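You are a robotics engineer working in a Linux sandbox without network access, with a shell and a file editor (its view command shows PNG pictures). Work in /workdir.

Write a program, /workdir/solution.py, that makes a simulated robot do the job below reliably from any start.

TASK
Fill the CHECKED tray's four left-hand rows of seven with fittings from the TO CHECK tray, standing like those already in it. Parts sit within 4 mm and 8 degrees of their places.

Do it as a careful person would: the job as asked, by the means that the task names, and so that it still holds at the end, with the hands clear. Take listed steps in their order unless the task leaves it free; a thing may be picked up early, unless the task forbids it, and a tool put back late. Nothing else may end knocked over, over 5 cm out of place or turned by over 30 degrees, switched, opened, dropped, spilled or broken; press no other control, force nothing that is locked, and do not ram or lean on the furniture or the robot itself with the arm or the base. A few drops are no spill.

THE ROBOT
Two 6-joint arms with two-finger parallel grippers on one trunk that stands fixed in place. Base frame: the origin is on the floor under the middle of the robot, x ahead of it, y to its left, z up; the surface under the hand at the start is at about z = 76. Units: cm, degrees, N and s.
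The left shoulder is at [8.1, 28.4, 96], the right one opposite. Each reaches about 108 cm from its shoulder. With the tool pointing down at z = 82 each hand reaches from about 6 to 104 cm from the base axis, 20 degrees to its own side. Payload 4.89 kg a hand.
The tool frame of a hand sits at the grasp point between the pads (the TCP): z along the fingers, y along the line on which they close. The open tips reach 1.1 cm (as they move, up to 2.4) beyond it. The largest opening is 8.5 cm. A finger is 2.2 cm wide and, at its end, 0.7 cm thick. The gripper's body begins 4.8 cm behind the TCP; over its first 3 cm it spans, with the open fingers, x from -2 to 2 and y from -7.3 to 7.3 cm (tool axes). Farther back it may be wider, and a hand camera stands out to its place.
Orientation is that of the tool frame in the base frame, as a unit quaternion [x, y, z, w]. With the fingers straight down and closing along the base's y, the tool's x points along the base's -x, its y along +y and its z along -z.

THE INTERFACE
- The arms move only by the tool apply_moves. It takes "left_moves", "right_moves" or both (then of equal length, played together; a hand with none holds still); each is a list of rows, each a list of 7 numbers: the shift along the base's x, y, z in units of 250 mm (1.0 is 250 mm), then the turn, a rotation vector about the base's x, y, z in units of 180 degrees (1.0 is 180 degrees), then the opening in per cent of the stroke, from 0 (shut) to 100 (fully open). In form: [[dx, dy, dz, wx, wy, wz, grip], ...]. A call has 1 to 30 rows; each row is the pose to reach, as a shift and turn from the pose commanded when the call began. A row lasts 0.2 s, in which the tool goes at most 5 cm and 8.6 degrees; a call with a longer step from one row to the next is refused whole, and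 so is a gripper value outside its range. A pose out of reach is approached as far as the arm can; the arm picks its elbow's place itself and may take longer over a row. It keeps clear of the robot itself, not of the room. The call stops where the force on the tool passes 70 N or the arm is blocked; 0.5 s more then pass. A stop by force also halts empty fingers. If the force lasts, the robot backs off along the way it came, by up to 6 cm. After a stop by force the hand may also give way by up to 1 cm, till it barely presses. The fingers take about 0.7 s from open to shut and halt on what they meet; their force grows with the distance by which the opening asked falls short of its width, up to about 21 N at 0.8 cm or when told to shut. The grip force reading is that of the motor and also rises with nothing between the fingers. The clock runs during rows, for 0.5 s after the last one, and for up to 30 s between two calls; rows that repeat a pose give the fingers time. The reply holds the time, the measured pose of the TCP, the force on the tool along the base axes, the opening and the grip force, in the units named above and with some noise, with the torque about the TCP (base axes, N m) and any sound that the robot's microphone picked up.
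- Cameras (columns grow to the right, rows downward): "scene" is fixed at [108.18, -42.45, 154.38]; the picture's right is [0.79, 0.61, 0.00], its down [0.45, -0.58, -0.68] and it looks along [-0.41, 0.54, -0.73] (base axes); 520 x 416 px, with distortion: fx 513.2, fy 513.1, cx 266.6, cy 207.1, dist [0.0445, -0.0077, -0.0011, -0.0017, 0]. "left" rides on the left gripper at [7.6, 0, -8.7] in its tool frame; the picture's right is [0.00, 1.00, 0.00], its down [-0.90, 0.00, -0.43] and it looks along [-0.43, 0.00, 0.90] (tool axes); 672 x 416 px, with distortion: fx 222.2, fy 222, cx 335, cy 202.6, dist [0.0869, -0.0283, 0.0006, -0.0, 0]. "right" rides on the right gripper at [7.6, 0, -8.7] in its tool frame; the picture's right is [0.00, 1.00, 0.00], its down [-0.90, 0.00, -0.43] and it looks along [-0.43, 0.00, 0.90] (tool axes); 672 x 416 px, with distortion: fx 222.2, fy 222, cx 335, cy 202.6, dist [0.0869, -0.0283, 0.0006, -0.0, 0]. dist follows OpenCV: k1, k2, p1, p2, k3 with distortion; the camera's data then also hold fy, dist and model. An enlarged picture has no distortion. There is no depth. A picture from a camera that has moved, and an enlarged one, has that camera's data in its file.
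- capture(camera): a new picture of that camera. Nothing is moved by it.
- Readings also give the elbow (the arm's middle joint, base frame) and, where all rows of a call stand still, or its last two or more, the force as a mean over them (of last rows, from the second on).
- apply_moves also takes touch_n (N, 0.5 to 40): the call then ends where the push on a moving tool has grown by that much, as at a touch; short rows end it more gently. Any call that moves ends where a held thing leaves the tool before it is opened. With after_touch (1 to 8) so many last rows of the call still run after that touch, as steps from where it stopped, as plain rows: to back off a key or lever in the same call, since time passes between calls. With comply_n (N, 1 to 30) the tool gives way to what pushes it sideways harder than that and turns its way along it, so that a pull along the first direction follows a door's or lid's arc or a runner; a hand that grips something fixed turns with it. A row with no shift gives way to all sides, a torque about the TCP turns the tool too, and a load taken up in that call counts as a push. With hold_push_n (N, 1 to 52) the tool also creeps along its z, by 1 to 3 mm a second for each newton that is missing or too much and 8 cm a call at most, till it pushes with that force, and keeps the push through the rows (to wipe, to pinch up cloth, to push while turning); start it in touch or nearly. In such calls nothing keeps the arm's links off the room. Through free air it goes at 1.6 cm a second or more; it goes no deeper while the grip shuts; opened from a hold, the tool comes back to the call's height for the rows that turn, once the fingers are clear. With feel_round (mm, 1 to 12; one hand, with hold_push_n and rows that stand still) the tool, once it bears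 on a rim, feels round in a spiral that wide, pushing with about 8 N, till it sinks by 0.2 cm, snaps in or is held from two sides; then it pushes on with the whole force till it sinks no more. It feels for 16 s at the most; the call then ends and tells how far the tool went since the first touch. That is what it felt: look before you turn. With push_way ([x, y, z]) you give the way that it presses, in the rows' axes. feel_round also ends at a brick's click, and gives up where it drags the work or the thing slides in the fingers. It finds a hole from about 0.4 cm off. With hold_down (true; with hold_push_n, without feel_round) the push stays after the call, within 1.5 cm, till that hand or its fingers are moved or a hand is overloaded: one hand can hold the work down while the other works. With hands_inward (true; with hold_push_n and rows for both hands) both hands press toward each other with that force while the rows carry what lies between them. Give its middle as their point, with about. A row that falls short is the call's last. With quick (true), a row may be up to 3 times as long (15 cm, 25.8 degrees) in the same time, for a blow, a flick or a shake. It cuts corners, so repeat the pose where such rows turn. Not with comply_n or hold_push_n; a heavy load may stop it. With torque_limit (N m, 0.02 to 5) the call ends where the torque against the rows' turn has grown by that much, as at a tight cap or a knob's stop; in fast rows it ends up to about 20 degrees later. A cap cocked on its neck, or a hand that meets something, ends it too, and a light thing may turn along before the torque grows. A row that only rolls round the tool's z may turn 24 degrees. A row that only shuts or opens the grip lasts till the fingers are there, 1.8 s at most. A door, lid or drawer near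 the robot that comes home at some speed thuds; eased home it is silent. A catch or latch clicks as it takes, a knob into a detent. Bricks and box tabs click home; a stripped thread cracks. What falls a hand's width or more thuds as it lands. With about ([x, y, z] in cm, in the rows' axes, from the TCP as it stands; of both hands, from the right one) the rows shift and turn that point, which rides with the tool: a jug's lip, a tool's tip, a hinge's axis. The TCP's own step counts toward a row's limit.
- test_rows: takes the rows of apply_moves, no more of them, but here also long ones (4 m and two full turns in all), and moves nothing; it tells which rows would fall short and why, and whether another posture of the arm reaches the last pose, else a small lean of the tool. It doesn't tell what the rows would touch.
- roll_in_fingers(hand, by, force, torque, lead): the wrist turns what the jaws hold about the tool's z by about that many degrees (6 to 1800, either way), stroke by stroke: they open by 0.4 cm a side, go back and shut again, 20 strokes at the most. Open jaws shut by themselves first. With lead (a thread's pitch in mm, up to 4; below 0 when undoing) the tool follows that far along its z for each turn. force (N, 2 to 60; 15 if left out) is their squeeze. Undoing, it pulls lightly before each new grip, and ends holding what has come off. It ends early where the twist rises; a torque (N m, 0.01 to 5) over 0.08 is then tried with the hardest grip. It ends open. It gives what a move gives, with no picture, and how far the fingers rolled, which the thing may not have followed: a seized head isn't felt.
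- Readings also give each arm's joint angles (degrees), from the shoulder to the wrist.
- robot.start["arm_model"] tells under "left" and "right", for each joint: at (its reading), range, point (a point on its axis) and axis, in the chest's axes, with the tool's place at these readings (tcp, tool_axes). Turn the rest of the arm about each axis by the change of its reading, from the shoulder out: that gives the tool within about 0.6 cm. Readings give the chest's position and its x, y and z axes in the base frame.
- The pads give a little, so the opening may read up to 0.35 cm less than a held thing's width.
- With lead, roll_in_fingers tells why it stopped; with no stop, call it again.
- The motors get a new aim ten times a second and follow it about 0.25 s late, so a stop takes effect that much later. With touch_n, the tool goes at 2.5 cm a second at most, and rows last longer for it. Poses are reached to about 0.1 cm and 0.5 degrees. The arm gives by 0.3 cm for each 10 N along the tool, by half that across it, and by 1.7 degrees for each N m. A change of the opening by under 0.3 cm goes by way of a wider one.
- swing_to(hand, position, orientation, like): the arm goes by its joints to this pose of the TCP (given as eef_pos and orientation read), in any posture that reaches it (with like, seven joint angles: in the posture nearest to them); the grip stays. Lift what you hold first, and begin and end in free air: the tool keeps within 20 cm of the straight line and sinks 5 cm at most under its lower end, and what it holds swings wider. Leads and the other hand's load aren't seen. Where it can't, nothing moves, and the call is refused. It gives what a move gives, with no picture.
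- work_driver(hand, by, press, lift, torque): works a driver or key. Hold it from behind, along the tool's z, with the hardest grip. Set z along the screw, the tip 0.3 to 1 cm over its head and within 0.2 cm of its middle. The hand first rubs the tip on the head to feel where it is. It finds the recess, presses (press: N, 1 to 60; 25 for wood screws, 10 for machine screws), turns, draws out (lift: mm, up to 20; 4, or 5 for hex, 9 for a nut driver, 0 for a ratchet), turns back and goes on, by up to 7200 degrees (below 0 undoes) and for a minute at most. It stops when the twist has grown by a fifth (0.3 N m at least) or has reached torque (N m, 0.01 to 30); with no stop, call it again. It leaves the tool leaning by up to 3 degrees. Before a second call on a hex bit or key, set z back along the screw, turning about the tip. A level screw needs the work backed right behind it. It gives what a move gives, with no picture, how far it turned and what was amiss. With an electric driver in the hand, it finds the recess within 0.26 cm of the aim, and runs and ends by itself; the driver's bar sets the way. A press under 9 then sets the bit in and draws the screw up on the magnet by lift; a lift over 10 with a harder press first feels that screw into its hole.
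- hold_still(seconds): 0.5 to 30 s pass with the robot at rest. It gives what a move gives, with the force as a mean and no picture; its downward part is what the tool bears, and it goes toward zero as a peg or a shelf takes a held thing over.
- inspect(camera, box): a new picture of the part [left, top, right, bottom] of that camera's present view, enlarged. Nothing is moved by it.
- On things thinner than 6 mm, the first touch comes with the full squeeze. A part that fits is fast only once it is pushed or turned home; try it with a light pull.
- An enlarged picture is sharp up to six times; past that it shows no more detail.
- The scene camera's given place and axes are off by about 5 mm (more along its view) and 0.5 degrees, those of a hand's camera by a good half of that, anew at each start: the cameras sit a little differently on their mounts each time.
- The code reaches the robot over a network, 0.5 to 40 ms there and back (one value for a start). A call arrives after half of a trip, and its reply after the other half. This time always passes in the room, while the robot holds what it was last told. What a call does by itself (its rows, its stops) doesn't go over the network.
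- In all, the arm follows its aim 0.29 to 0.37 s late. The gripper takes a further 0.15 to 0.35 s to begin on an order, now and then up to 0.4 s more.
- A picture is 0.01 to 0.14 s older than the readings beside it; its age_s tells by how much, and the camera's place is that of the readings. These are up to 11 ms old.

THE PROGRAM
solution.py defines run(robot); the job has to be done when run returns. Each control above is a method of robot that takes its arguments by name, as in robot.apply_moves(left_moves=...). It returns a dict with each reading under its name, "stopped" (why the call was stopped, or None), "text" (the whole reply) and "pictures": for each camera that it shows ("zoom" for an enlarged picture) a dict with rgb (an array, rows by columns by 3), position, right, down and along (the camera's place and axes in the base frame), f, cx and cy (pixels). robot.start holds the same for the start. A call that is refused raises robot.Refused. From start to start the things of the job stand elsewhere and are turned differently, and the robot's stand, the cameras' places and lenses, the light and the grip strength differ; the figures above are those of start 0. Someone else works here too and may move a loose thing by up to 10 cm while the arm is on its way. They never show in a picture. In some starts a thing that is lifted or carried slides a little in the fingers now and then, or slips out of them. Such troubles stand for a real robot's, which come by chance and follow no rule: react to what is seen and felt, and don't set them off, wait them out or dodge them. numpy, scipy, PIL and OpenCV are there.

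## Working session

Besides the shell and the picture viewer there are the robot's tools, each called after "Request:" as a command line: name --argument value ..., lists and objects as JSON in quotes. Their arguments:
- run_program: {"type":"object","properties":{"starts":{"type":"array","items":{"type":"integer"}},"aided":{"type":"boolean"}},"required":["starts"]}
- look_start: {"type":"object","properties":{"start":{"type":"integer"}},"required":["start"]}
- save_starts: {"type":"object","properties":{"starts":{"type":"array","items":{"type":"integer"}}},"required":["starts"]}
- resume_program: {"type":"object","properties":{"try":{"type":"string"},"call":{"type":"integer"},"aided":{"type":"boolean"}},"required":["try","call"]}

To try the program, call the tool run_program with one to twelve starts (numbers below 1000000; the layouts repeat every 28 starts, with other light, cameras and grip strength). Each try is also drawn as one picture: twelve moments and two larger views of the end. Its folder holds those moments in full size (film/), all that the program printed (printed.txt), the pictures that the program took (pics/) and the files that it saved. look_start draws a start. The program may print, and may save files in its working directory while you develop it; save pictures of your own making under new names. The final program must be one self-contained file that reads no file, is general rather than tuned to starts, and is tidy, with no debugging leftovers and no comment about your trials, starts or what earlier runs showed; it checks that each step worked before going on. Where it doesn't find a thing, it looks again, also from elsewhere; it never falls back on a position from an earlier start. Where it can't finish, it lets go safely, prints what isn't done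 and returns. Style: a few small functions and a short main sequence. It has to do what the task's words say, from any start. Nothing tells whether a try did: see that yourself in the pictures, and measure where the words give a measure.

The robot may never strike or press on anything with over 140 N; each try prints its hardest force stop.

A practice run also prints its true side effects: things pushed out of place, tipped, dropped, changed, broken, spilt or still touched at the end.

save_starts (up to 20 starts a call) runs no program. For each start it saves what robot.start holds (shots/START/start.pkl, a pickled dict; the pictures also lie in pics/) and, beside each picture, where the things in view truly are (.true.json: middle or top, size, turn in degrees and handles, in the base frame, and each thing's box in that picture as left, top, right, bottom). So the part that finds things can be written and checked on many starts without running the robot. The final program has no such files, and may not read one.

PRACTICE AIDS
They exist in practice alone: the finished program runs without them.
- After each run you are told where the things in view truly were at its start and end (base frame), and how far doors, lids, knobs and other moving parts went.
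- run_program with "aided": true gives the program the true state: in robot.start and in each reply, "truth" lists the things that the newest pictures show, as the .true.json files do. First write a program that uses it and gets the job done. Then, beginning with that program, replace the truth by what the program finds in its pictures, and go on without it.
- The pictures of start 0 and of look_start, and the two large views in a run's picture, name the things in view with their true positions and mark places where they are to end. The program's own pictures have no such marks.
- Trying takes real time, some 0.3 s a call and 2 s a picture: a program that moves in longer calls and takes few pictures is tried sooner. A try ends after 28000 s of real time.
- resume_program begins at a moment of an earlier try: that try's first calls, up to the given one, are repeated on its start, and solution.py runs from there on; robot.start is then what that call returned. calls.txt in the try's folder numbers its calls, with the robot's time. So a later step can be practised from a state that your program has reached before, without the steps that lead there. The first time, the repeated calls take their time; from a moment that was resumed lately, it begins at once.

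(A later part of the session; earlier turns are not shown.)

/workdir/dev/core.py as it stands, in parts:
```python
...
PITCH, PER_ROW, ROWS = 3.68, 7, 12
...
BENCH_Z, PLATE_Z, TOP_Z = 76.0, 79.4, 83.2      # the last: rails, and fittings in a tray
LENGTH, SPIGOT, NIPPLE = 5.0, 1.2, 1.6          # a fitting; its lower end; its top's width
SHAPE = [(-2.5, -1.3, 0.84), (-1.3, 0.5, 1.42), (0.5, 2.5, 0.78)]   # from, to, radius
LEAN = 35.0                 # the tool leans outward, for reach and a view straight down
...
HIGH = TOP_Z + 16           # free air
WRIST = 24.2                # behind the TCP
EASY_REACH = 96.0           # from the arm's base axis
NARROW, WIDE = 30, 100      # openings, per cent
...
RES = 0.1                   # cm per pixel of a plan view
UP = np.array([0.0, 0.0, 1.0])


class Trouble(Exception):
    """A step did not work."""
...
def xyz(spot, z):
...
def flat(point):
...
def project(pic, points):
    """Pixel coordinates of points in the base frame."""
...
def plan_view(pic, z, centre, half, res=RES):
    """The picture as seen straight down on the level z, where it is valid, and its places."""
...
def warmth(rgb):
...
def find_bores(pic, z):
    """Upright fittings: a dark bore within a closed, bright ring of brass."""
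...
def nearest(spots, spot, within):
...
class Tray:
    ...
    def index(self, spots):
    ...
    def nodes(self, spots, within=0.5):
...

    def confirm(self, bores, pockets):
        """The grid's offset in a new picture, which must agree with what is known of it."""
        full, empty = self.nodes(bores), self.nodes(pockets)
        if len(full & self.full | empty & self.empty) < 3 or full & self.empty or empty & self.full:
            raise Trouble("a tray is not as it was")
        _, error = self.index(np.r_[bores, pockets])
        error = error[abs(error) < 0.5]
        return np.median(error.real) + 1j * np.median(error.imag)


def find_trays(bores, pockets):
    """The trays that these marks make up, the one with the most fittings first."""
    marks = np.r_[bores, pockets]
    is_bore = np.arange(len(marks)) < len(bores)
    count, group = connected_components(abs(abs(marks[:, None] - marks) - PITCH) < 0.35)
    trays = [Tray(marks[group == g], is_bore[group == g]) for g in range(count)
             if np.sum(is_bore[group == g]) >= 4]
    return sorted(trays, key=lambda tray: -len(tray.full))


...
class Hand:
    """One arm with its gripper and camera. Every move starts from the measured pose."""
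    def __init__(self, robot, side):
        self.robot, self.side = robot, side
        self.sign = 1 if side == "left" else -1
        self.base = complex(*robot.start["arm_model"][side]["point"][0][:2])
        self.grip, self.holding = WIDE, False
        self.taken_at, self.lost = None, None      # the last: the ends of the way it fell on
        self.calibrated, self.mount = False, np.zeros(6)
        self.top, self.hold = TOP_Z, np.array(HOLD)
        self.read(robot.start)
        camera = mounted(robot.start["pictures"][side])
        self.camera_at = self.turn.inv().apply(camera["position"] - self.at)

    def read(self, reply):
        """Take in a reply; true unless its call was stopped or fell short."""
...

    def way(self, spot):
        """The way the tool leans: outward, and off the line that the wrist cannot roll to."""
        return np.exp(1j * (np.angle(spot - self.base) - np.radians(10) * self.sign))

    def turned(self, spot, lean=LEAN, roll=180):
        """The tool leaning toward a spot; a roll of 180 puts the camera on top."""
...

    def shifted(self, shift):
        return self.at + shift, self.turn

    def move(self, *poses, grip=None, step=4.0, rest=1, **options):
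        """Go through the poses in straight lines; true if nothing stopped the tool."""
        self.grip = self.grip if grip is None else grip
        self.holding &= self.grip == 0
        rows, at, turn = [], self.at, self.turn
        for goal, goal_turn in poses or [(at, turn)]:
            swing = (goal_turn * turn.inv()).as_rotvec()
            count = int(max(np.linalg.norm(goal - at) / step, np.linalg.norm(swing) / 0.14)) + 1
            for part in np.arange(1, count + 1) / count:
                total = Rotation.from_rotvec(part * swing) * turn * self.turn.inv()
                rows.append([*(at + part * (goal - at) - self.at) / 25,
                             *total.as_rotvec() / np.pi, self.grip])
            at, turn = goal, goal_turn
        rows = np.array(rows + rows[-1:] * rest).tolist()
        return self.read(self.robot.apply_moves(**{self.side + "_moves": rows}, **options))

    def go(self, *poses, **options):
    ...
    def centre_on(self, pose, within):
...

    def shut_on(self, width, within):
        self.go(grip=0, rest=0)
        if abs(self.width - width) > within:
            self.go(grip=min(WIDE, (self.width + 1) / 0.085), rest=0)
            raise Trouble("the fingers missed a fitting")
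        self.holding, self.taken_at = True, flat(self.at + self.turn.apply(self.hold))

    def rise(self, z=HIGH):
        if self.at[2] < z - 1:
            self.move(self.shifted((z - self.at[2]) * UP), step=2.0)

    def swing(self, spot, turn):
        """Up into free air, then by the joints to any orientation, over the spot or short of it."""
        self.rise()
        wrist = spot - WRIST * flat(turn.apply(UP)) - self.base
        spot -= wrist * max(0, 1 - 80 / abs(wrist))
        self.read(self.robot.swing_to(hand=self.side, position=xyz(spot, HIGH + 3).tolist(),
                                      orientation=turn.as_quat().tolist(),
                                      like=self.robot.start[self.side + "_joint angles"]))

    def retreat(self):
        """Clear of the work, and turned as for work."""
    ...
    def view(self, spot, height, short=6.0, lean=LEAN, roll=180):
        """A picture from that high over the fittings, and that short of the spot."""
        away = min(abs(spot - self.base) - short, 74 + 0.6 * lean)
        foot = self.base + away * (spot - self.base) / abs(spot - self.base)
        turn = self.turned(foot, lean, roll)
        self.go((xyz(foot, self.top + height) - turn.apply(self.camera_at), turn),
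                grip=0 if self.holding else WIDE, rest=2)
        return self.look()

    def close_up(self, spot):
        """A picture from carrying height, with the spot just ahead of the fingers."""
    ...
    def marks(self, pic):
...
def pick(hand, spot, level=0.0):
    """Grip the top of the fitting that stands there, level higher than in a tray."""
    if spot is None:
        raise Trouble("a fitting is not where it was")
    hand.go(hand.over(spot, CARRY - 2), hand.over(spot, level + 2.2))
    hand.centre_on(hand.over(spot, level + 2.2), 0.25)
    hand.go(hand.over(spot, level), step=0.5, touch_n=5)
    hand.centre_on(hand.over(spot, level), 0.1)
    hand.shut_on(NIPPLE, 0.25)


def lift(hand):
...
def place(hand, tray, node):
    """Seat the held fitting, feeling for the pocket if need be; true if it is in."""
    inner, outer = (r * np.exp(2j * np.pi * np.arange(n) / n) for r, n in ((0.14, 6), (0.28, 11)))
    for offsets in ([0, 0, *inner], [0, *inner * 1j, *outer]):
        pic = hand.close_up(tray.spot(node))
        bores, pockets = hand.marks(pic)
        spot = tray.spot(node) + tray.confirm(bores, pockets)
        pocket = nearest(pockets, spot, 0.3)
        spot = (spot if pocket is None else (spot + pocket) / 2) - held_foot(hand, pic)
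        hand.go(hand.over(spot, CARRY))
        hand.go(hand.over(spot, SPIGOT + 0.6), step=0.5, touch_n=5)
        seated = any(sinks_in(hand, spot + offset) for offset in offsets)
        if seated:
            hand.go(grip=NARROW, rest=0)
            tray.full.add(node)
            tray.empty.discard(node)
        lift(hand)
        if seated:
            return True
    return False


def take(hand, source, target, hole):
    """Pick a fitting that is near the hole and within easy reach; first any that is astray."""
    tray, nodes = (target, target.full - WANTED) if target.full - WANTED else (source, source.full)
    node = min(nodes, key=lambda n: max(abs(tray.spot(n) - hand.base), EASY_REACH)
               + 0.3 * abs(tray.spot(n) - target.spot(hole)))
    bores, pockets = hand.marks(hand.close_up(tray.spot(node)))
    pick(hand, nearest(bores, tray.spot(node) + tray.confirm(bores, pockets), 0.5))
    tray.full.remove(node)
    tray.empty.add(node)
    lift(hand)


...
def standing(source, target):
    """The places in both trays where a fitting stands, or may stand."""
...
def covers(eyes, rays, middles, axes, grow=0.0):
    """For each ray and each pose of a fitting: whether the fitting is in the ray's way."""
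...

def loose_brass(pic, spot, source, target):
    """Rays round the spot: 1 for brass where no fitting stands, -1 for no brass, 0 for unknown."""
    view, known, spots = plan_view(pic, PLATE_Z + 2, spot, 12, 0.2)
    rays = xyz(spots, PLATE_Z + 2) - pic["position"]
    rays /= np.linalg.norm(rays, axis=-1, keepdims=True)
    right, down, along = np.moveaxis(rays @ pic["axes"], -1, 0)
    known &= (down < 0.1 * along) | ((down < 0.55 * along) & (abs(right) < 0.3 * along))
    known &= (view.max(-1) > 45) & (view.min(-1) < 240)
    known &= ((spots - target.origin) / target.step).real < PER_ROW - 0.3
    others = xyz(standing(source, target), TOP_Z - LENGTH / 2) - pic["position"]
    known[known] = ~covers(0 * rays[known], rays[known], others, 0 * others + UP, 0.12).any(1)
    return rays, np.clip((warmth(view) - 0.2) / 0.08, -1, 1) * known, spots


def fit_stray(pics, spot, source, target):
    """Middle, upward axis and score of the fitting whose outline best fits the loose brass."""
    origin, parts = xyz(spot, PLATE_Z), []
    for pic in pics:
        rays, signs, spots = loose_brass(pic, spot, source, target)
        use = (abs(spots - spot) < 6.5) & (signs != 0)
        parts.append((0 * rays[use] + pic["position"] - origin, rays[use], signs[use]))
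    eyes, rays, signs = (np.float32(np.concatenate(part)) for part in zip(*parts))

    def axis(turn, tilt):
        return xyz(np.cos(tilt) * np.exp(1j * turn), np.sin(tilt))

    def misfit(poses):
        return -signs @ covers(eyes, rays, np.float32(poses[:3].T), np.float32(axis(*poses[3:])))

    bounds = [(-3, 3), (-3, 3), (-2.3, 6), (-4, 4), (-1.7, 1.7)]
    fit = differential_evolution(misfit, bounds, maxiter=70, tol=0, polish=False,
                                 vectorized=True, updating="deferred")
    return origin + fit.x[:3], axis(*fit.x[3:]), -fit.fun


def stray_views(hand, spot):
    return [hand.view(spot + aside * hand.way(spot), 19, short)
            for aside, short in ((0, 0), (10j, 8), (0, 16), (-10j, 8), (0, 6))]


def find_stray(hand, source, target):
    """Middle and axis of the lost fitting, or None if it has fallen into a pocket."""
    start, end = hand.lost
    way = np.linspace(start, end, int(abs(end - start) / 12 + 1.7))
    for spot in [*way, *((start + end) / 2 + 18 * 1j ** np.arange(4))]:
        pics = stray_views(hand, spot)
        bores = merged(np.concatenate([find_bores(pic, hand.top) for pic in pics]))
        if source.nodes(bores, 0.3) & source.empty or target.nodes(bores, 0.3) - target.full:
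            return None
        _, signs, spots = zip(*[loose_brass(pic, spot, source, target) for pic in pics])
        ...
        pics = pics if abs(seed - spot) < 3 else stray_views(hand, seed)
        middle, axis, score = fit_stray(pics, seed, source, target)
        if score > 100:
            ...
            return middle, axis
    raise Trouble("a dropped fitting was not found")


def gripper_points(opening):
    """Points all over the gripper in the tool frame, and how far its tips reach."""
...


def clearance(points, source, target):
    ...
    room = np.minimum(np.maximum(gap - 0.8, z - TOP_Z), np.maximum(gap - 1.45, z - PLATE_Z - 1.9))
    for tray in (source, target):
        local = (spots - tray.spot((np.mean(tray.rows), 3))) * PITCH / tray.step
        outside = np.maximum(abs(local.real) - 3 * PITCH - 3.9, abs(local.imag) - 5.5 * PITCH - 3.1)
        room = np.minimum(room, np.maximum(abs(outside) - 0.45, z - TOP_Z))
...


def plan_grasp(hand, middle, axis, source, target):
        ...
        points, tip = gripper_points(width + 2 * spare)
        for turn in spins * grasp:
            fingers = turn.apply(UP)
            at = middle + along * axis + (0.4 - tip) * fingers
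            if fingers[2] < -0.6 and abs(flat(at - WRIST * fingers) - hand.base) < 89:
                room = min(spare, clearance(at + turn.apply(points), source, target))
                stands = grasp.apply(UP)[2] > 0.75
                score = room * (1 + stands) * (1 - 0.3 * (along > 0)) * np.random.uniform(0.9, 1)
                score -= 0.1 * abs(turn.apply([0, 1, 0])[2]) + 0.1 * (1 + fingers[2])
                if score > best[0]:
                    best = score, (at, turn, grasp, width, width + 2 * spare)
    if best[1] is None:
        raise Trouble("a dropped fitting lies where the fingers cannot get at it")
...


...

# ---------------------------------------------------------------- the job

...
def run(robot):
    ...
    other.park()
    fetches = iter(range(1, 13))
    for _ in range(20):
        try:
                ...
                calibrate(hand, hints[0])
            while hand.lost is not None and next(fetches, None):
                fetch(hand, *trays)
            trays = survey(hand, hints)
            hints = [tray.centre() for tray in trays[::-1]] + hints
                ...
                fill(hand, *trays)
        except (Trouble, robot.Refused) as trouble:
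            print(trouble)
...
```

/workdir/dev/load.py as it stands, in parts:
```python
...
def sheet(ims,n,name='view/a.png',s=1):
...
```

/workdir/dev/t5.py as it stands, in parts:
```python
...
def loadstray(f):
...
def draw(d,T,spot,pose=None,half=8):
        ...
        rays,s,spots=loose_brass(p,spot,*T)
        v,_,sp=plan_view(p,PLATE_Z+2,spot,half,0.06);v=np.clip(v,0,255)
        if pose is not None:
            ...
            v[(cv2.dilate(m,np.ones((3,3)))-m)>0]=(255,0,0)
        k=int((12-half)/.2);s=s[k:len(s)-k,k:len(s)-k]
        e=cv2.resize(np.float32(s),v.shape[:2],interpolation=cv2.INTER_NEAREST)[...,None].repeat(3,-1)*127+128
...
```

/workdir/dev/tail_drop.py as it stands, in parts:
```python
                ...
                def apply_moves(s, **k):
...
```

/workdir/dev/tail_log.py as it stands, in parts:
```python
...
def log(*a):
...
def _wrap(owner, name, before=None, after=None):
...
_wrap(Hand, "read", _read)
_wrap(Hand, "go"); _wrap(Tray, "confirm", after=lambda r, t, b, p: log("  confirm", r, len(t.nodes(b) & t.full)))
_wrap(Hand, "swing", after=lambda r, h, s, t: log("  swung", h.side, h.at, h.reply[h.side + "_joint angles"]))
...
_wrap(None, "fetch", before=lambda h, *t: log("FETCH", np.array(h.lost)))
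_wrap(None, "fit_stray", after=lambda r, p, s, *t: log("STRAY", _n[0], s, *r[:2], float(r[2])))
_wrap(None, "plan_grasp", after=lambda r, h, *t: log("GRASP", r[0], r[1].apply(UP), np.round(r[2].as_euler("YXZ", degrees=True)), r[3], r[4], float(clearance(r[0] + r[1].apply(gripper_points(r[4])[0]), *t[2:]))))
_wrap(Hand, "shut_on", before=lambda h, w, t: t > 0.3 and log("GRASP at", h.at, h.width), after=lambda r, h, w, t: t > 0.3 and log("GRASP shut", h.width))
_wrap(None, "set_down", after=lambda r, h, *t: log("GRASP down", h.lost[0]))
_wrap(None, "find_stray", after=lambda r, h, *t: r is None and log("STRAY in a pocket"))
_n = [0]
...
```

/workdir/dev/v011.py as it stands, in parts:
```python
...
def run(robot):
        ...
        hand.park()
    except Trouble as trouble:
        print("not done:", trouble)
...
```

```bash
cd /workdir && python3 dev/sum.py 014 | grep -v FETCH | cut -c1-140 | awk '/==/{n=0} n++<22'; grep -h swung runs/014_start2/log.txt | tail -3
cat > dev/t6.py <<'E'
import sys;sys.path.insert(0,'dev')
from t5 import *
rows=[]
for arg in sys.argv[1:]:
    run,n=arg.split(':');d,T=loadstray(f'runs/{run}/stray{n}.pkl')
    _,signs,spots=zip(*[loose_brass(p,d['spot'],*T) for p in d['pics']])
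    brass=cv2.GaussianBlur(np.maximum(signs,0).mean(0),(0,0),6);seed=spots[0].flat[brass.argmax()]
    pose=fit_stray(d['pics'],seed,*T);print(arg,np.round(seed,1),round(brass.max(),3),np.round(pose[0],1),np.round(pose[1],2),round(pose[2]))
    a,b=draw(d,T,seed,pose,6);rows+=a+b[:1]+b[1:2]+b[3:4]
sheet(rows,8,s=0.95)
E
```

```text
== runs/014_start2 ins 1 places 2 surveys 1 left  holes 12  273.9
  c 2 +1.5 DROP at row 3 of 7
  c 2 +3.6 STOP the held thing left the tool (forced) [68.52 -6.36 90.73] 2.37
  c 2 +3.6 TROUBLE in read Trouble('a fitting slipped out of the fingers')
  c 2 +26.3 STRAY 2 (85.3+2.62j) [88.07  1.05 78.13] [ 0.17  0.57 -0.8 ] 100.46
  c 2 +26.3 TROUBLE in plan_grasp Trouble('a dropped fitting lies where the fingers cannot get at it')
  c 2 +50.5 STRAY 4 (85.27+2.45j) [88.    1.14 78.45] [ 0.16  0.56 -0.82] 93.23
  c 2 +90.7 STRAY 8 (70.07-4.35j) [70.57 -4.87 82.49] [ 0.36 -0.33  0.87] 432.61
  c 2 +90.7 GRASP [71.54 -5.66 85.98] [-0.15  0.08 -0.99] [20.  0.  0.] 1.6 2.8 0.52
  c 2 +106.0 GRASP at [71.56 -5.64 86.01] 2.76
  c 2 +107.3 GRASP shut 1.59
  c 2 +125.0 GRASP down (45.55-4.95j)
  c 2 +133.8 STRAY 9 (45.15-4.75j) [45.94 -5.72 77.74] [ 0.08 -0.14 -0.99] 343.68
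  c 2 +133.8 GRASP [46.19 -6.67 79.33] [-0.18  0.63 -0.75] [130.   0.   0.] 2.8 4.8 1.79
  c 2 +156.4 GRASP at [46.21 -6.66 79.36] 4.86
  c 2 +158.9 GRASP shut 2.9
  c 2 +180.4 GRASP down (45.55-4.95j)
  c 2 +189.2 STRAY 10 (44.95-4.35j) [45.51 -5.54 77.22] [-0.48  0.88  0.01] 663.46
  c 2 +189.2 GRASP [45.1  -4.84 78.24] [ 0.38 -0.66 -0.65] [-40.   0.   0.] 2.8 4.8 4.48
  c 2 +214.7 GRASP at [45.12 -4.82 78.25] 4.85
  c 2 +216.2 GRASP shut 3.01
  c 2 +221.1 TROUBLE in swing Refused('it found no way there; nothing moved')
== runs/014_start7 ins 12 places 13 surveys 5 right  holes 0  613.2
  c 2 +1.4 DROP at row 0 of 8
  c 2 +3.6 STOP the held thing left the tool (forced) [ 77.33 -12.93  90.55] 2.39
  c 2 +3.6 TROUBLE in read Trouble('a fitting slipped out of the fingers')
  c 2 +24.9 STRAY 2 (78.2+3.72j) [77.35  4.04 77.31] [-0.73  0.68 -0.01] 495.55
  c 2 +24.9 TROUBLE in plan_grasp Trouble('a dropped fitting lies where the fingers cannot get at it')
  c 2 +43.5 STRAY 3 (75.95+3.04j) [77.36  4.02 77.3 ] [-0.73  0.69 -0.01] 501.55
  c 2 +43.5 TROUBLE in plan_grasp Trouble('a dropped fitting lies where the fingers cannot get at it')
  c 2 +62.2 STRAY 4 (76.16+3.02j) [77.36  4.02 77.32] [-0.76  0.65  0.02] 523.69
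  c 2 +62.2 TROUBLE in plan_grasp Trouble('a dropped fitting lies where the fingers cannot get at it')
  c 2 +80.5 STRAY 5 (75.96+3.02j) [77.35  3.99 77.33] [-0.73  0.68 -0.01] 497.38
  c 2 +80.5 TROUBLE in plan_grasp Trouble('a dropped fitting lies where the fingers cannot get at it')
  c 2 +99.1 STRAY 6 (75.95+3.19j) [77.36  4.01 77.29] [-0.72  0.69 -0.05] 528.18
  c 2 +99.1 TROUBLE in plan_grasp Trouble('a dropped fitting lies where the fingers cannot get at it')
  c 2 +117.7 STRAY 7 (75.96+3.21j) [77.37  4.04 77.25] [-0.75  0.66 -0.01] 525.56
  c 2 +117.7 TROUBLE in plan_grasp Trouble('a dropped fitting lies where the fingers cannot get at it')
  c 2 +136.3 STRAY 8 (75.97+3.24j) [77.36  4.01 77.29] [-0.74  0.68 -0.01] 472.93
  c 2 +136.3 TROUBLE in plan_grasp Trouble('a dropped fitting lies where the fingers cannot get at it')
  c 2 +155.1 STRAY 9 (75.96+3.21j) [77.36  4.01 77.25] [-0.74  0.67 -0.06] 489.39
  c 2 +155.1 TROUBLE in plan_grasp Trouble('a dropped fitting lies where the fingers cannot get at it')
  c 2 +173.5 STRAY 10 (76.16+3.01j) [77.36  4.   77.31] [-0.74  0.67 -0.04] 476.82
  c 2 +173.5 TROUBLE in plan_grasp Trouble('a dropped fitting lies where the fingers cannot get at it')
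== runs/014_start20 ins 17 places 13 surveys 4 left   holes 0  588.0
  c 2 +1.5 DROP at row 3 of 7
  c 2 +3.6 STOP the held thing left the tool (forced) [67.83  8.27 90.76] 2.38
  c 2 +3.6 TROUBLE in read Trouble('a fitting slipped out of the fingers')
  c 2 +26.1 STRAY 2 (73.23+13.97j) [71.23 13.88 82.52] [0.95 0.28 0.17] 589.08
  c 2 +26.1 GRASP [73.83 14.83 84.36] [-0.45 -0.24 -0.86] [-50.   0.   0.] 1.6 3.6 -0.1
  c 2 +46.5 GRASP at [73.95 14.86 84.59] 3.59
  c 2 +54.1 TROUBLE in shut_on Trouble('the fingers missed a fitting')
  c 2 +69.2 STRAY 3 (71.43+14.48j) [71.21 13.83 82.67] [0.88 0.38 0.27] 502.8
  c 2 +69.2 GRASP [73.94 15.22 84.43] [-0.6  -0.38 -0.71] [-30.   0.   0.] 1.6 3.6 0.04
  c 2 +90.8 GRASP at [74.01 15.13 84.53] 3.63
  c 2 +92.1 GRASP shut 1.81
  c 2 +113.4 GRASP down (45.09+9.63j)
  c 2 +118.1 SHORT ["left hand out of reach, approached as far as the arm can: row 3 (row 3: the arm would meet the robot's body; short by 1
  c 2 +118.1 TROUBLE in go Trouble('the arm did not get where it was sent')
  c 2 +126.3 SHORT ["left hand out of reach, approached as far as the arm can: row 3 (row 3: the arm would meet the robot's body; short by 1
  c 2 +126.3 TROUBLE in go Trouble('the arm did not get where it was sent')
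  c 2 +134.3 SHORT ["left hand out of reach, approached as far as the arm can: row 3 (row 3: the arm would meet the robot's body; short by 1
  c 2 +134.3 TROUBLE in go Trouble('the arm did not get where it was sent')
  c 2 +142.4 SHORT ["left hand out of reach, approached as far as the arm can: row 3 (row 3: the arm would meet the robot's body; short by 1
  c 2 +142.4 TROUBLE in go Trouble('the arm did not get where it was sent')
  c 2 +150.5 SHORT ["left hand out of reach, approached as far as the arm can: row 3 (row 3: the arm would meet the robot's body; short by 1
 219.7   swung left [ 45.54  -4.92 102.22] [29.6, 6.2, 0.0, 120.4, 162.5, 71.1, 156.1]
 233.2   swung left [ 45.64  -5.06 102.15] [30.8, 6.3, 0.0, 117.0, 154.9, 73.8, 155.5]
 257.2   swung left [ 44.    -2.82 102.24] [25.9, 11.7, 0.0, 97.2, -27.1, -64.6, -25.6]
```

```bash
cd /workdir && python3 dev/t6.py 014_start2:2 014_start2:8 014_start2:9 014_start2:10 014_start7:2 014_start20:2; grep swung runs/014_start2/log.txt | cut -c1-120; grep -m1 SHORT runs/014_start20/log.txt
```

```text
014_start2:2 (85.1+2.2j) 0.072 [87.9  1.2 78.3] [ 0.25  0.51 -0.83] 101
014_start2:8 (70.1-4.5j) 0.254 [70.3 -4.6 81.7] [-0.31  0.2  -0.93] 421
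014_start2:9 (45.2-4.7j) 0.263 [45.9 -5.7 78.2] [-0.05  0.07  1.  ] 355
014_start2:10 (45-4.3j) 0.274 [45.5 -5.5 77.2] [-0.49  0.87  0.03] 664
014_start7:2 (76.2+3.1j) 0.261 [77.4  4.  77.3] [-0.74  0.67 -0.04] 494
014_start20:2 (71.2+14.4j) 0.287 [70.9 13.8 82.6] [-0.9  -0.27 -0.34] 503
   2.8   swung right [ 52.08 -41.98 102.17] [-16.9, -4.3, 0.0, 112.1, 107.7, 89.9, -26.8]
  59.2   swung left [ 68.56  -6.35 102.19] [23.8, 28.4, 0.0, 87.0, 148.1, 76.7, 159.7]
  85.3   swung left [ 78.95   6.17 102.22] [12.7, 31.2, 0.0, 82.5, 146.5, 76.9, 160.6]
 152.0   swung left [ 67.34  -2.58 102.22] [26.0, 44.4, 0.0, 43.6, 78.2, 90.4, 157.4]
 166.9   swung left [ 45.57  -4.93 102.23] [33.9, 8.6, 0.0, 105.6, 132.1, 81.6, 155.5]
 177.8   swung left [ 45.6   -4.98 102.25] [30.7, 6.2, 0.0, 116.8, 154.2, 73.7, 155.2]
 199.3   swung left [ 46.76  -8.63 102.26] [46.0, 48.1, 0.0, 38.6, 49.2, 108.1, 161.2]
 219.7   swung left [ 45.54  -4.92 102.22] [29.6, 6.2, 0.0, 120.4, 162.5, 71.1, 156.1]
 233.2   swung left [ 45.64  -5.06 102.15] [30.8, 6.3, 0.0, 117.0, 154.9, 73.8, 155.5]
 257.2   swung left [ 44.    -2.82 102.24] [25.9, 11.7, 0.0, 97.2, -27.1, -64.6, -25.6]
 174.6 SHORT ["left hand out of reach, approached as far as the arm can: row 3 (row 3: the arm would meet the robot's body; short by 1.9 cm and 2.0 degrees)"]
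```

View /workdir/view/a.png

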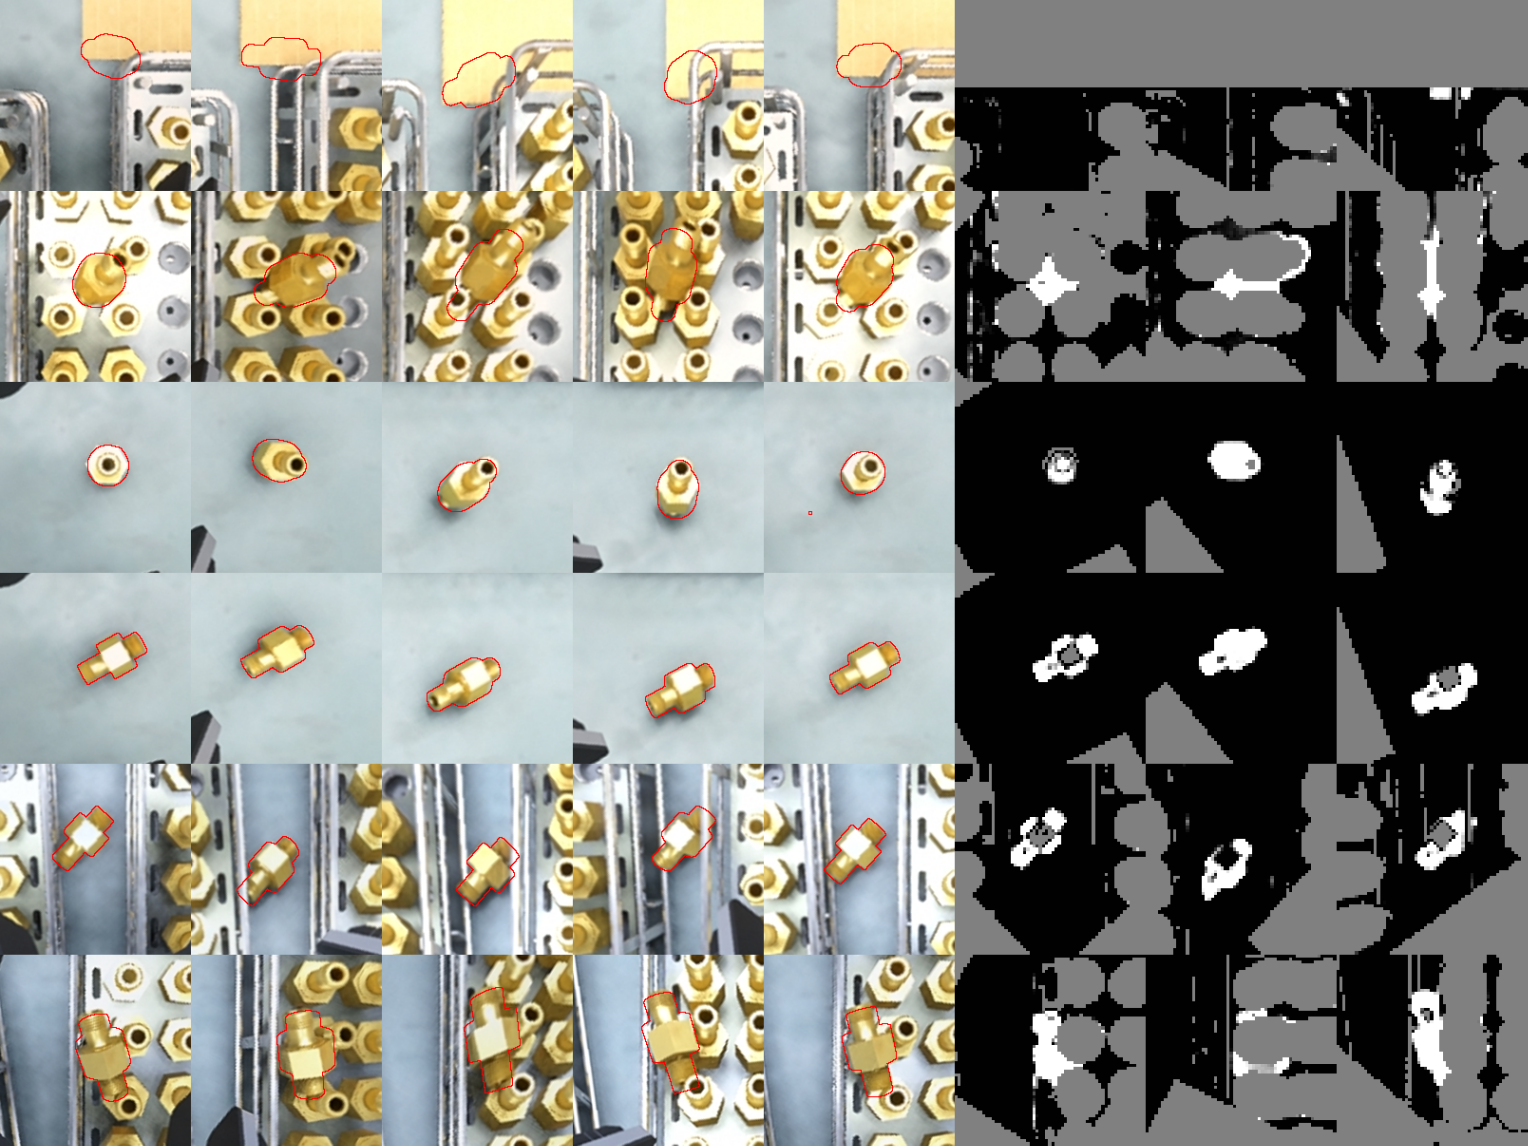

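```bash
cd /workdir && cat > dev/ed.py <<'E'
class Ed:
    def __init__(s,f='dev/core.py'): s.f=f;s.s=open(f).read()
    def rep(s,a,b):
        assert s.s.count(a)==1,(s.s.count(a),a)
        s.s=s.s.replace(a,b)
    def cut(s,a,b,new):
        i=s.s.index(a);j=s.s.index(b,i) if b else len(s.s);s.s=s.s[:i]+new+s.s[j:]
    def save(s): open(s.f,'w').write(s.s)
E
python3 - <<'E'
import sys;sys.path.insert(0,'dev')
from ed import Ed
e=Ed()
e.rep("SHAPE = [(-2.5, -1.3, 0.84), (-1.3, 0.5, 1.42), (0.5, 2.5, 0.78)]   # from, to, radius","SHAPE = [(-2.1, -0.9, 0.84), (-0.9, 0.9, 1.42), (0.9, 2.9, 0.78)]   # from, to, radius\nHEX_Z = TOP_Z - 2.9         # middle of the hexagon, from which SHAPE counts")
e.rep("WRIST = 24.2                # behind the TCP","WRIST, ASIDE = 24.2, 13.3   # the wrist's middle: behind the TCP; beside the arm's plane")
e.cut("    def confirm(self","def find_trays",'''    def outside(self, spots):
        """How far outside the rail the spots lie."""
        local = (spots - self.spot((np.mean(self.rows), 3))) * PITCH / self.step
        return np.maximum(abs(local.real) - 3 * PITCH - 3.9, abs(local.imag) - 5.5 * PITCH - 3.1)

    def follow(self, marks):
        """Shift the grid onto the marks of a new picture."""
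        _, error = self.index(marks[self.outside(marks) < 0])
        error = error[abs(error) < 0.9]
        if len(error) >= 3:
            self.origin += np.median(error.real) + 1j * np.median(error.imag)

    def confirm(self, bores, pockets):
        """A new picture must agree with what is known of the tray."""
        full, empty = self.nodes(bores), self.nodes(pockets)
        if len(full & self.full | empty & self.empty) < 3 or full & self.empty or empty & self.full:
            raise Trouble("a tray is not as it was")
        self.follow(np.r_[bores, pockets])


''')
e.rep("""        spot = tray.spot(node) + tray.confirm(bores, pockets)
""","""        tray.confirm(bores, pockets)
        spot = tray.spot(node)
""")
e.rep("""    pick(hand, nearest(bores, tray.spot(node) + tray.confirm(bores, pockets), 0.5))
""","""    tray.confirm(bores, pockets)
    pick(hand, nearest(bores, tray.spot(node), 0.5))
""")
e.rep("""        self.grip, self.holding = WIDE, False
""","""        self.grip, self.holding, self.grasp = WIDE, False, TOP_GRASP
""")
e.rep("UP = np.array([0.0, 0.0, 1.0])\n","UP = np.array([0.0, 0.0, 1.0])\nTOP_GRASP = Rotation.from_euler(\"Y\", LEAN, degrees=True)    # the tool, from a fitting's downward axis\n")
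e.cut("    def shut_on(","    def rise(",'''    def shut_on(self, grasp, least, most):
        opening = self.grip
        self.go(grip=0, rest=0)
        if not least < self.width < most:
            self.go(grip=opening, rest=0)
            raise Trouble("the fingers missed a fitting")
        self.holding, self.grasp = True, grasp
        self.taken_at = flat(self.at + self.turn.apply(self.hold))

''')
e.rep("hand.shut_on(NIPPLE, 0.25)","hand.shut_on(TOP_GRASP, NIPPLE - 0.25, NIPPLE + 0.25)")
e.rep("""    def shifted(self""",'''    def reaches(self, at, turn):
        """Whether the arm gets there without stretching fully or rolling past its wrist's stop."""
        wrist = flat(at - WRIST * turn.apply(UP)) - self.base
        plane = wrist * np.exp(1j * self.sign * ASIDE / abs(wrist))
        return 35 < abs(wrist) < 89 and abs(np.angle(flat(turn.apply([1, 0, 0])) / plane)) > 0.26

    def shifted(self''')
e.rep("away = min(abs(spot - self.base) - short, 74 + 0.6 * lean)","away = np.clip(abs(spot - self.base) - short, 48, 74 + 0.6 * lean)")
e.cut("def loose_brass","def stray_views",'''def loose_brass(pic, spot, source, target):
    """Rays round the spot: 1 for brass where no fitting stands, -1 for no brass, 0 for unknown.

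    Unknown are the gripper, glare, and the cardboard behind the trays.
    """
    view, known, spots = plan_view(pic, PLATE_Z, spot, 13, 0.2)
    rays = xyz(spots, PLATE_Z) - pic["position"]
    on_bench = spots + flat(rays) * (BENCH_Z - PLATE_Z) / rays[..., 2]
    rays /= np.linalg.norm(rays, axis=-1, keepdims=True)
    right, down, along = np.moveaxis(rays @ pic["axes"], -1, 0)
    known &= (down < 0.1 * along) | ((down < 0.55 * along) & (abs(right) < 0.3 * along))
    known &= (view.max(-1) > 45) & (view.min(-1) < 240)
    known &= ((np.minimum(source.outside(spots), target.outside(spots)) < -1)
              | (((on_bench - target.origin) / target.step).real < PER_ROW - 0.4))
    others = xyz(standing(source, target), HEX_Z) - pic["position"]
    known[known] = ~covers(0 * rays[known], rays[known], others, 0 * others + UP, 0.12).any(1)
    return rays, np.clip((warmth(view) - 0.2) / 0.08, -1, 1) * known, spots


def fit_stray(pics, spot, source, target):
    """Middle and upward axis of a fitting whose outline explains the loose brass, or None."""
    origin, parts = xyz(spot, PLATE_Z), []
    for pic in pics:
        rays, signs, spots = loose_brass(pic, spot, source, target)
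        use = (abs(spots - spot) < 6.5) & (signs != 0)
        parts.append((0 * rays[use] + pic["position"] - origin, rays[use], signs[use]))
    eyes, rays, signs = (np.float32(np.concatenate(part)) for part in zip(*parts))

    def misfit(poses):
        middles, axes = np.float32(poses[:3].T), np.float32(poses[3:].T)
        return -signs @ covers(eyes, rays, middles, axes / np.linalg.norm(axes, axis=1)[:, None])

    def search(middle, axis, shift, swing):
        guess, spread = np.r_[middle, axis], np.repeat([shift, swing], 3)
        fit = differential_evolution(misfit, np.c_[guess - spread, guess + spread], maxiter=45, tol=0,
                                     popsize=10, polish=False, vectorized=True, updating="deferred")
        return -fit.fun, fit.x[:3], fit.x[3:] / np.linalg.norm(fit.x[3:])

    _, middle, axis = search(1.5 * UP, 0 * UP, 4.0, 1.0)
    score, middle, axis = max((search(middle, way * axis, 0.7, 0.4) for way in (1, -1)),
                              key=lambda fit: fit[0])
    return (origin + middle, axis) if score > max(100, 0.4 * np.sum(signs > 0)) else None


''')
e.rep("""        if source.nodes(bores, 0.3)""","""        for tray in (source, target):
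            tray.follow(bores)
        if source.nodes(bores, 0.3)""")
e.cut("        middle, axis, score = fit_stray","    raise Trouble(\"a dropped fitting was not",'''        stray = fit_stray(pics, seed, source, target)
        if stray is not None:
            hand.lost = flat(stray[0]), flat(stray[0])
            return stray
''')
e.cut("def gripper_points","# ---------------------------------------------------------------- the job",'''def gripper_points(width, opening):
    """Points, in the tool frame, of the gripper shutting to that width; and its tips' reach."""
    tip, shut, y = 2.4 - 1.3 * (opening / 8.5) ** 2, width / 2, opening / 2
    boxes = [(-1.1, 1.1, shut, y + 0.8, tip - 1.5, tip), (-1.1, 1.1, y, y + 1.3, tip - 4, tip - 1.5),
             (-1.5, 1.5, y, y + 3, -4.8, tip - 4), (-2, 2, 0, 7, -7.8, -4.8),
             (-4, 4, 0, 4, -16, -7.8), (5, 10, 0, 2.4, -12, -7.7)]
    half = np.concatenate([np.mgrid[a:b:5j, c:d:4j, e:f:4j].reshape(3, -1).T
                           for a, b, c, d, e, f in boxes])
    return np.r_[half, half * [1, -1, 1]], tip


def clearance(points, source, target):
    """The least room between these points and the rails and fittings; -1 in plate or bench."""
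    spots, z = flat(points), points[:, 2]
    gap = KDTree(xyz(standing(source, target), 0)).query(xyz(spots, 0))[0]
    outside = np.minimum(source.outside(spots), target.outside(spots))
    if np.any(z < np.where(outside < 0, PLATE_Z, BENCH_Z)):
        return -1
    return min(np.maximum(np.minimum(gap - 0.8, abs(outside) - 0.45), z - TOP_Z).min(),
               np.maximum(gap - 1.45, z - HEX_Z - 1).min())


def grasps():
    """Ways to grip a fitting: where along it, how wide, how firm, and how the tool is turned."""
    for pitch in range(-130, 131, 10):
        grasp = Rotation.from_euler("Y", pitch, degrees=True)
        stands = 2 if abs(pitch) <= 40 else 1
        yield 0.0, 2.8, stands, grasp
        if abs(pitch) <= 90:
            yield 2.3, NIPPLE, 0.7 * stands, grasp
    for skew in np.radians(range(15, 180, 15)):
        width = LENGTH * np.sin(skew) + NIPPLE * abs(np.cos(skew))
        yield 0.4, width, 0.3 + 0.5 * np.sin(skew) ** 8, Rotation.from_euler("YZ", [np.pi / 2, skew])


def plan_grasp(hand, middle, axis, source, target):
    """The firmest and roomiest way to grip a stray; chance varies it from try to try."""
    spins = (Rotation.align_vectors([-axis], [UP])[0]
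             * Rotation.from_rotvec(np.radians(np.arange(0, 360, 12))[:, None] * UP))
    best, plan = 0, None
    for (along, width, firm, grasp), spare in itertools.product(grasps(), (0.35, 0.6, 1.0)):
        points, tip = gripper_points(width, width + 2 * spare)
        for turn, roll in itertools.product(spins * grasp, (0, np.pi)):
            pass
    return plan


def free_bench(hand, source, target):
    """A place before the trays that the arm reaches with any lean."""
    spots = np.array([tray.spot((row, -3.6)) for tray in (source, target) for row in tray.rows])
    spots = spots[np.minimum(source.outside(spots), target.outside(spots)) > 9]
    return spots[abs(abs(spots - hand.base) - 66).argmin()]


def set_down(hand, source, target):
    """Put the held fitting on the free bench: upright if the grasp allows, else lying."""
    spot = free_bench(hand, source, target)
    turns = [hand.turned(spot, lean, roll) * hand.grasp
             for lean in (0, 90, -90) for roll in (180, 0, 90, 270)]
    turn = next(turn for turn in turns if turn.apply(UP)[2] < -0.75
                and (flat(turn.apply(UP)) / hand.way(spot)).real > -0.01
                and hand.reaches(xyz(spot, BENCH_Z), turn))
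    hand.swing(spot, turn)
    hand.go((xyz(spot, BENCH_Z + 10), turn))
    if hand.move((xyz(spot, BENCH_Z + 2), turn), step=0.3, rest=0, touch_n=3):
        raise Trouble("there is no bench to put a fitting on")
    hand.go(grip=min(WIDE, (hand.width + 1.5) / 0.085))
    hand.lost = spot, spot
    hand.retreat()


def grab(hand, at, turn, grasp, opening):
    near = at - 3 * turn.apply(UP)
    hand.swing(flat(near), turn)
    hand.go((xyz(flat(near), TOP_Z + 9), turn), grip=opening / 0.085)
    hand.go((near, turn), step=0.5, touch_n=5)
    hand.centre_on((near, turn), 0.1)
    hand.move((at, turn), step=0.3, touch_n=4)
    hand.shut_on(grasp, NIPPLE - 0.3, opening)
    hand.move(hand.shifted(3 * UP), step=0.4, rest=0, touch_n=12)


def fetch(hand, source, target):
    """One step toward holding the lost fitting like one from a tray."""
    if hand.holding:
        return set_down(hand, source, target)
    stray = find_stray(hand, source, target)
    if stray is None:
        hand.lost = None
    elif stray[1][2] > 0.9 and stray[0][2] < BENCH_Z + 2.5:
        spot, level = flat(stray[0]), BENCH_Z + LENGTH - TOP_Z
        pick(hand, nearest(find_bores(hand.close_up(spot), hand.top + level), spot, 1.0), level)
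        hand.lost = None
        lift(hand)
    else:
        grab(hand, *plan_grasp(hand, *stray, source, target))


def recover(hand, source, target):
    """Get the lost fitting back into the fingers or a pocket; true if that worked."""
    failures = 0
    for _ in range(16):
        try:
            fetch(hand, source, target)
        except Trouble as trouble:
            print("recovering:", trouble)
            failures += 1
            hand.retreat()
        if hand.lost is None or (failures >= 6 and not hand.holding):
            break
    return hand.lost is None


''')
e.cut("        for turn, roll in itertools.product(spins * grasp","    return plan",'''        for turn in spins * grasp:
            _, closing, fingers = turn.as_matrix().T
            at = middle + along * axis + (0.4 - tip) * fingers
            if fingers[2] < -0.6 and hand.reaches(at, turn):
                room = min(spare, clearance(at + turn.apply(points), source, target)) + 0.15
                score = room * firm * (1 - closing[2] ** 2) * np.random.uniform(0.85, 1)
                if score > best:
                    best, plan = score, (at, turn, grasp, width + 2 * spare)
    if plan is None:
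        raise Trouble("a dropped fitting lies where the fingers cannot get at it")
''')
e.rep("for skew in np.radians(range(15, 180, 15)):\n        width = LENGTH * np.sin(skew) + NIPPLE * abs(np.cos(skew))","for skew in np.radians(range(15, 360, 15)):\n        width = max(2.8, LENGTH * abs(np.sin(skew)) + NIPPLE * abs(np.cos(skew)))")
e.rep("""        self.read(self.robot.swing_to(hand=self.side, position=xyz(spot, HIGH + 3).tolist(),
                                      orientation=turn.as_quat().tolist(),
                                      like=self.robot.start[self.side + "_joint angles"]))
""","""        self.call(self.robot.swing_to, hand=self.side, position=xyz(spot, HIGH + 3).tolist(),
                  orientation=turn.as_quat().tolist(), like=self.robot.start[self.side + "_joint angles"])
""")
e.rep("""        return self.read(self.robot.apply_moves(**{self.side + "_moves": rows}, **options))""","""        return self.call(self.robot.apply_moves, **{self.side + "_moves": rows}, **options)""")
e.rep("""    def way(self""",'''    def call(self, control, **arguments):
        try:
            return self.read(control(**arguments))
        except self.robot.Refused as refusal:
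            raise Trouble(f"a move was refused: {refusal}") from None

    def way(self''')
e.rep("""            while hand.lost is not None and next(fetches, None):
                fetch(hand, *trays)
""","""            if hand.lost is not None and not recover(hand, *trays):
                print("not recovered")
                hand.lost = None
""")
e.rep("    fetches = iter(range(1, 13))\n","")
e.rep("except (Trouble, robot.Refused) as trouble:","except Trouble as trouble:")
e.save()
t=Ed('dev/tail_log.py')
t.cut('_wrap(None, "fit_stray"','_wrap(None, "set_down"','''_wrap(None, "fit_stray", after=lambda r, p, s, *t: log("STRAY", _n[0], s, *(r or [None])))
_wrap(None, "plan_grasp", after=lambda r, h, *t: log("GRASP", r[0], r[1].apply(UP), np.round(np.degrees(r[2].as_rotvec())), r[3], float(clearance(r[0] + r[1].apply(gripper_points(r[3], r[3])[0]), *t[2:]))))
_wrap(Hand, "shut_on", before=lambda h, g, a, b: b > 2 and log("GRASP at", h.at, h.width), after=lambda r, h, g, a, b: b > 2 and log("GRASP shut", h.width))
_wrap(None, "recover", after=lambda r, *a: log("RECOVERED" if r else "GAVE UP"))
''')
t.rep('log("  confirm", r, len','log("  confirm", len')
t.save()
t=Ed('dev/t6.py');t.rep("np.round(pose[0],1),np.round(pose[1],2),round(pose[2]))","pose and (np.round(pose[0],1),np.round(pose[1],2)))");t.save()
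t=Ed('dev/t5.py');t.rep("k=int((12-half)/.2)","k=int((13-half)/.2)");t.s=t.s.replace("PLATE_Z+2","PLATE_Z");t.save()
t=Ed('dev/sum.py');t.rep("'STOP|","'RECOV|GAVE|STOP|");t.rep("FETCH|","");t.save()
E
cat > dev/t7.py <<'E'
import sys,warnings;sys.path.insert(0,'dev')
from t5 import *
for arg in sys.argv[1:]:
    run,n=arg.split(':');d,T=loadstray(f'runs/{run}/stray{n}.pkl')
    h=Hand.__new__(Hand);h.base=d['base'];h.sign=1 if d['side']=='left' else -1
    _,signs,spots=zip(*[loose_brass(p,d['spot'],*T) for p in d['pics']])
    brass=cv2.GaussianBlur(np.maximum(signs,0).mean(0),(0,0),6);seed=spots[0].flat[brass.argmax()]
    for k in range(2):
        t=time.time();pose=fit_stray(d['pics'],seed,*T);print(arg,np.round(seed,1),round(brass.max(),3),pose and (np.round(pose[0],1),np.round(pose[1],2)),round(time.time()-t,1))
    if pose:
        try:
            t=time.time();r=plan_grasp(h,*pose,*T);print('    ',np.round(r[0],1),np.round(r[1].apply(UP),2),np.round(np.degrees(r[2].as_rotvec())),round(r[3],1),round(clearance(r[0]+r[1].apply(gripper_points(r[3],r[3])[0]),*T),2),round(time.time()-t,1))
        except Trouble as e: print('    ',e)
E
python3 dev/t7.py 014_start2:2 014_start2:8 014_start2:9 014_start2:10 014_start7:2 014_start20:2
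```

```text
014_start2:2 (72.3-8.8j) 0.053 (array([71. , -5.1, 82.3]), array([ 0.53, -0.84,  0.09])) 2.0
014_start2:2 (72.3-8.8j) 0.053 (array([70.9, -5.2, 82.2]), array([ 0.55, -0.83,  0.13])) 1.9
     [70.4 -5.9 82.9] [ 0.7   0.36 -0.62] [-47.  81. -47.] 7.1 -0.09 1.8
014_start2:8 (70.3-4.7j) 0.281 (array([70.4, -4.7, 82.2]), array([ 0.39, -0.33,  0.86])) 2.4
014_start2:8 (70.3-4.7j) 0.281 (array([70.4, -4.7, 82.2]), array([ 0.4 , -0.33,  0.86])) 2.6
     [71.3 -5.5 86.1] [-0.04 -0.01 -1.  ] [ 0. 30.  0.] 2.8 0.53 1.6
014_start2:9 (45.6-5.3j) 0.361 (array([46. , -5.6, 78. ]), array([-0.08,  0.08,  0.99])) 7.9
014_start2:9 (45.6-5.3j) 0.361 (array([46. , -5.6, 78. ]), array([-0.08,  0.08,  0.99])) 8.8
     [46.5 -6.3 79.3] [-0.32  0.45 -0.83] [ 0. 40.  0.] 4.8 1.29 2.1
014_start2:10 (45-4.7j) 0.382 (array([45.7, -5.9, 77.2]), array([-0.49,  0.87, -0.01])) 9.0
014_start2:10 (45-4.7j) 0.382 (array([45.7, -5.9, 77.2]), array([-0.5 ,  0.87, -0.03])) 9.0
     [45.1 -4.8 78.2] [ 0.39 -0.68 -0.62] [  0. -40.   0.] 4.8 4.45 2.1
014_start7:2 (76.4+3.7j) 0.347 (array([77.6,  3.7, 77.4]), array([-0.75,  0.66, -0.01])) 7.1
014_start7:2 (76.4+3.7j) 0.347 (array([77.6,  3.7, 77.4]), array([-0.75,  0.66, -0.01])) 7.2
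     [77.2  3.9 78.8] [ 0.07  0.07 -1.  ] [35. 85. 35.] 5.9 0.19 1.3
014_start20:2 (71.8+14.4j) 0.281 (array([70.9, 13.8, 82.4]), array([0.93, 0.29, 0.24])) 4.0
014_start20:2 (71.8+14.4j) 0.281 (array([70.9, 13.8, 82.4]), array([0.93, 0.29, 0.22])) 4.0
     a dropped fitting lies where the fingers cannot get at it
```

```bash
cd /workdir && python3 - <<'E'
import sys;sys.path.insert(0,'dev')
from t5 import *
d,T=loadstray('runs/014_start7/stray2.pkl')
print(T[1].origin,T[0].spot((T[0].last_row,0)),[np.round(p['position'],1) for p in d['pics']])
rows=[]
for p in d['pics'][:4]:
    # elevation: the vertical plane through the CHECKED tray's left rail
    for off in (3.1,):
        x=np.arange(80,92,.04);z=np.arange(85,75,-.04)
        P=xyz(x[None,:]+1j*(T[1].origin.imag+off)+0*z[:,None],z[:,None]+0*x)
        u,v=np.float32(project(p,P));im=cv2.remap(p['rgb'],u,v,cv2.INTER_CUBIC)
        for k in range(76,85): im[int((85-k)/.04),::5]=(255,0,0) if k!=83 else (0,255,0)
        rows.append(im)
for p in d['pics'][:4]:
    v,_,sp=plan_view(p,82.8,86+1j*(T[1].origin.imag+3),5.98,0.04);v=np.clip(v,0,255).astype(np.uint8)[::-1,::-1].copy()
    for k in range(-2,9): v[::5,int((5.98+3-k)/.04)]=(255,0,0) if k else (0,255,0)
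    rows.append(v[:250,:300])
sheet(rows,4,s=1.25)
E
```

```text
(70.93489921776639-2.872478576228673j) (71.4017203203598+8.969718293681382j) [array([ 78.2,   3.5, 102.8]), array([ 65.2,   5.8, 102.8]), array([ 64.9,  -5.5, 102.7]), array([ 78.1,  -7.8, 103.1]), array([ 73.1,   0.2, 102.8])]
```

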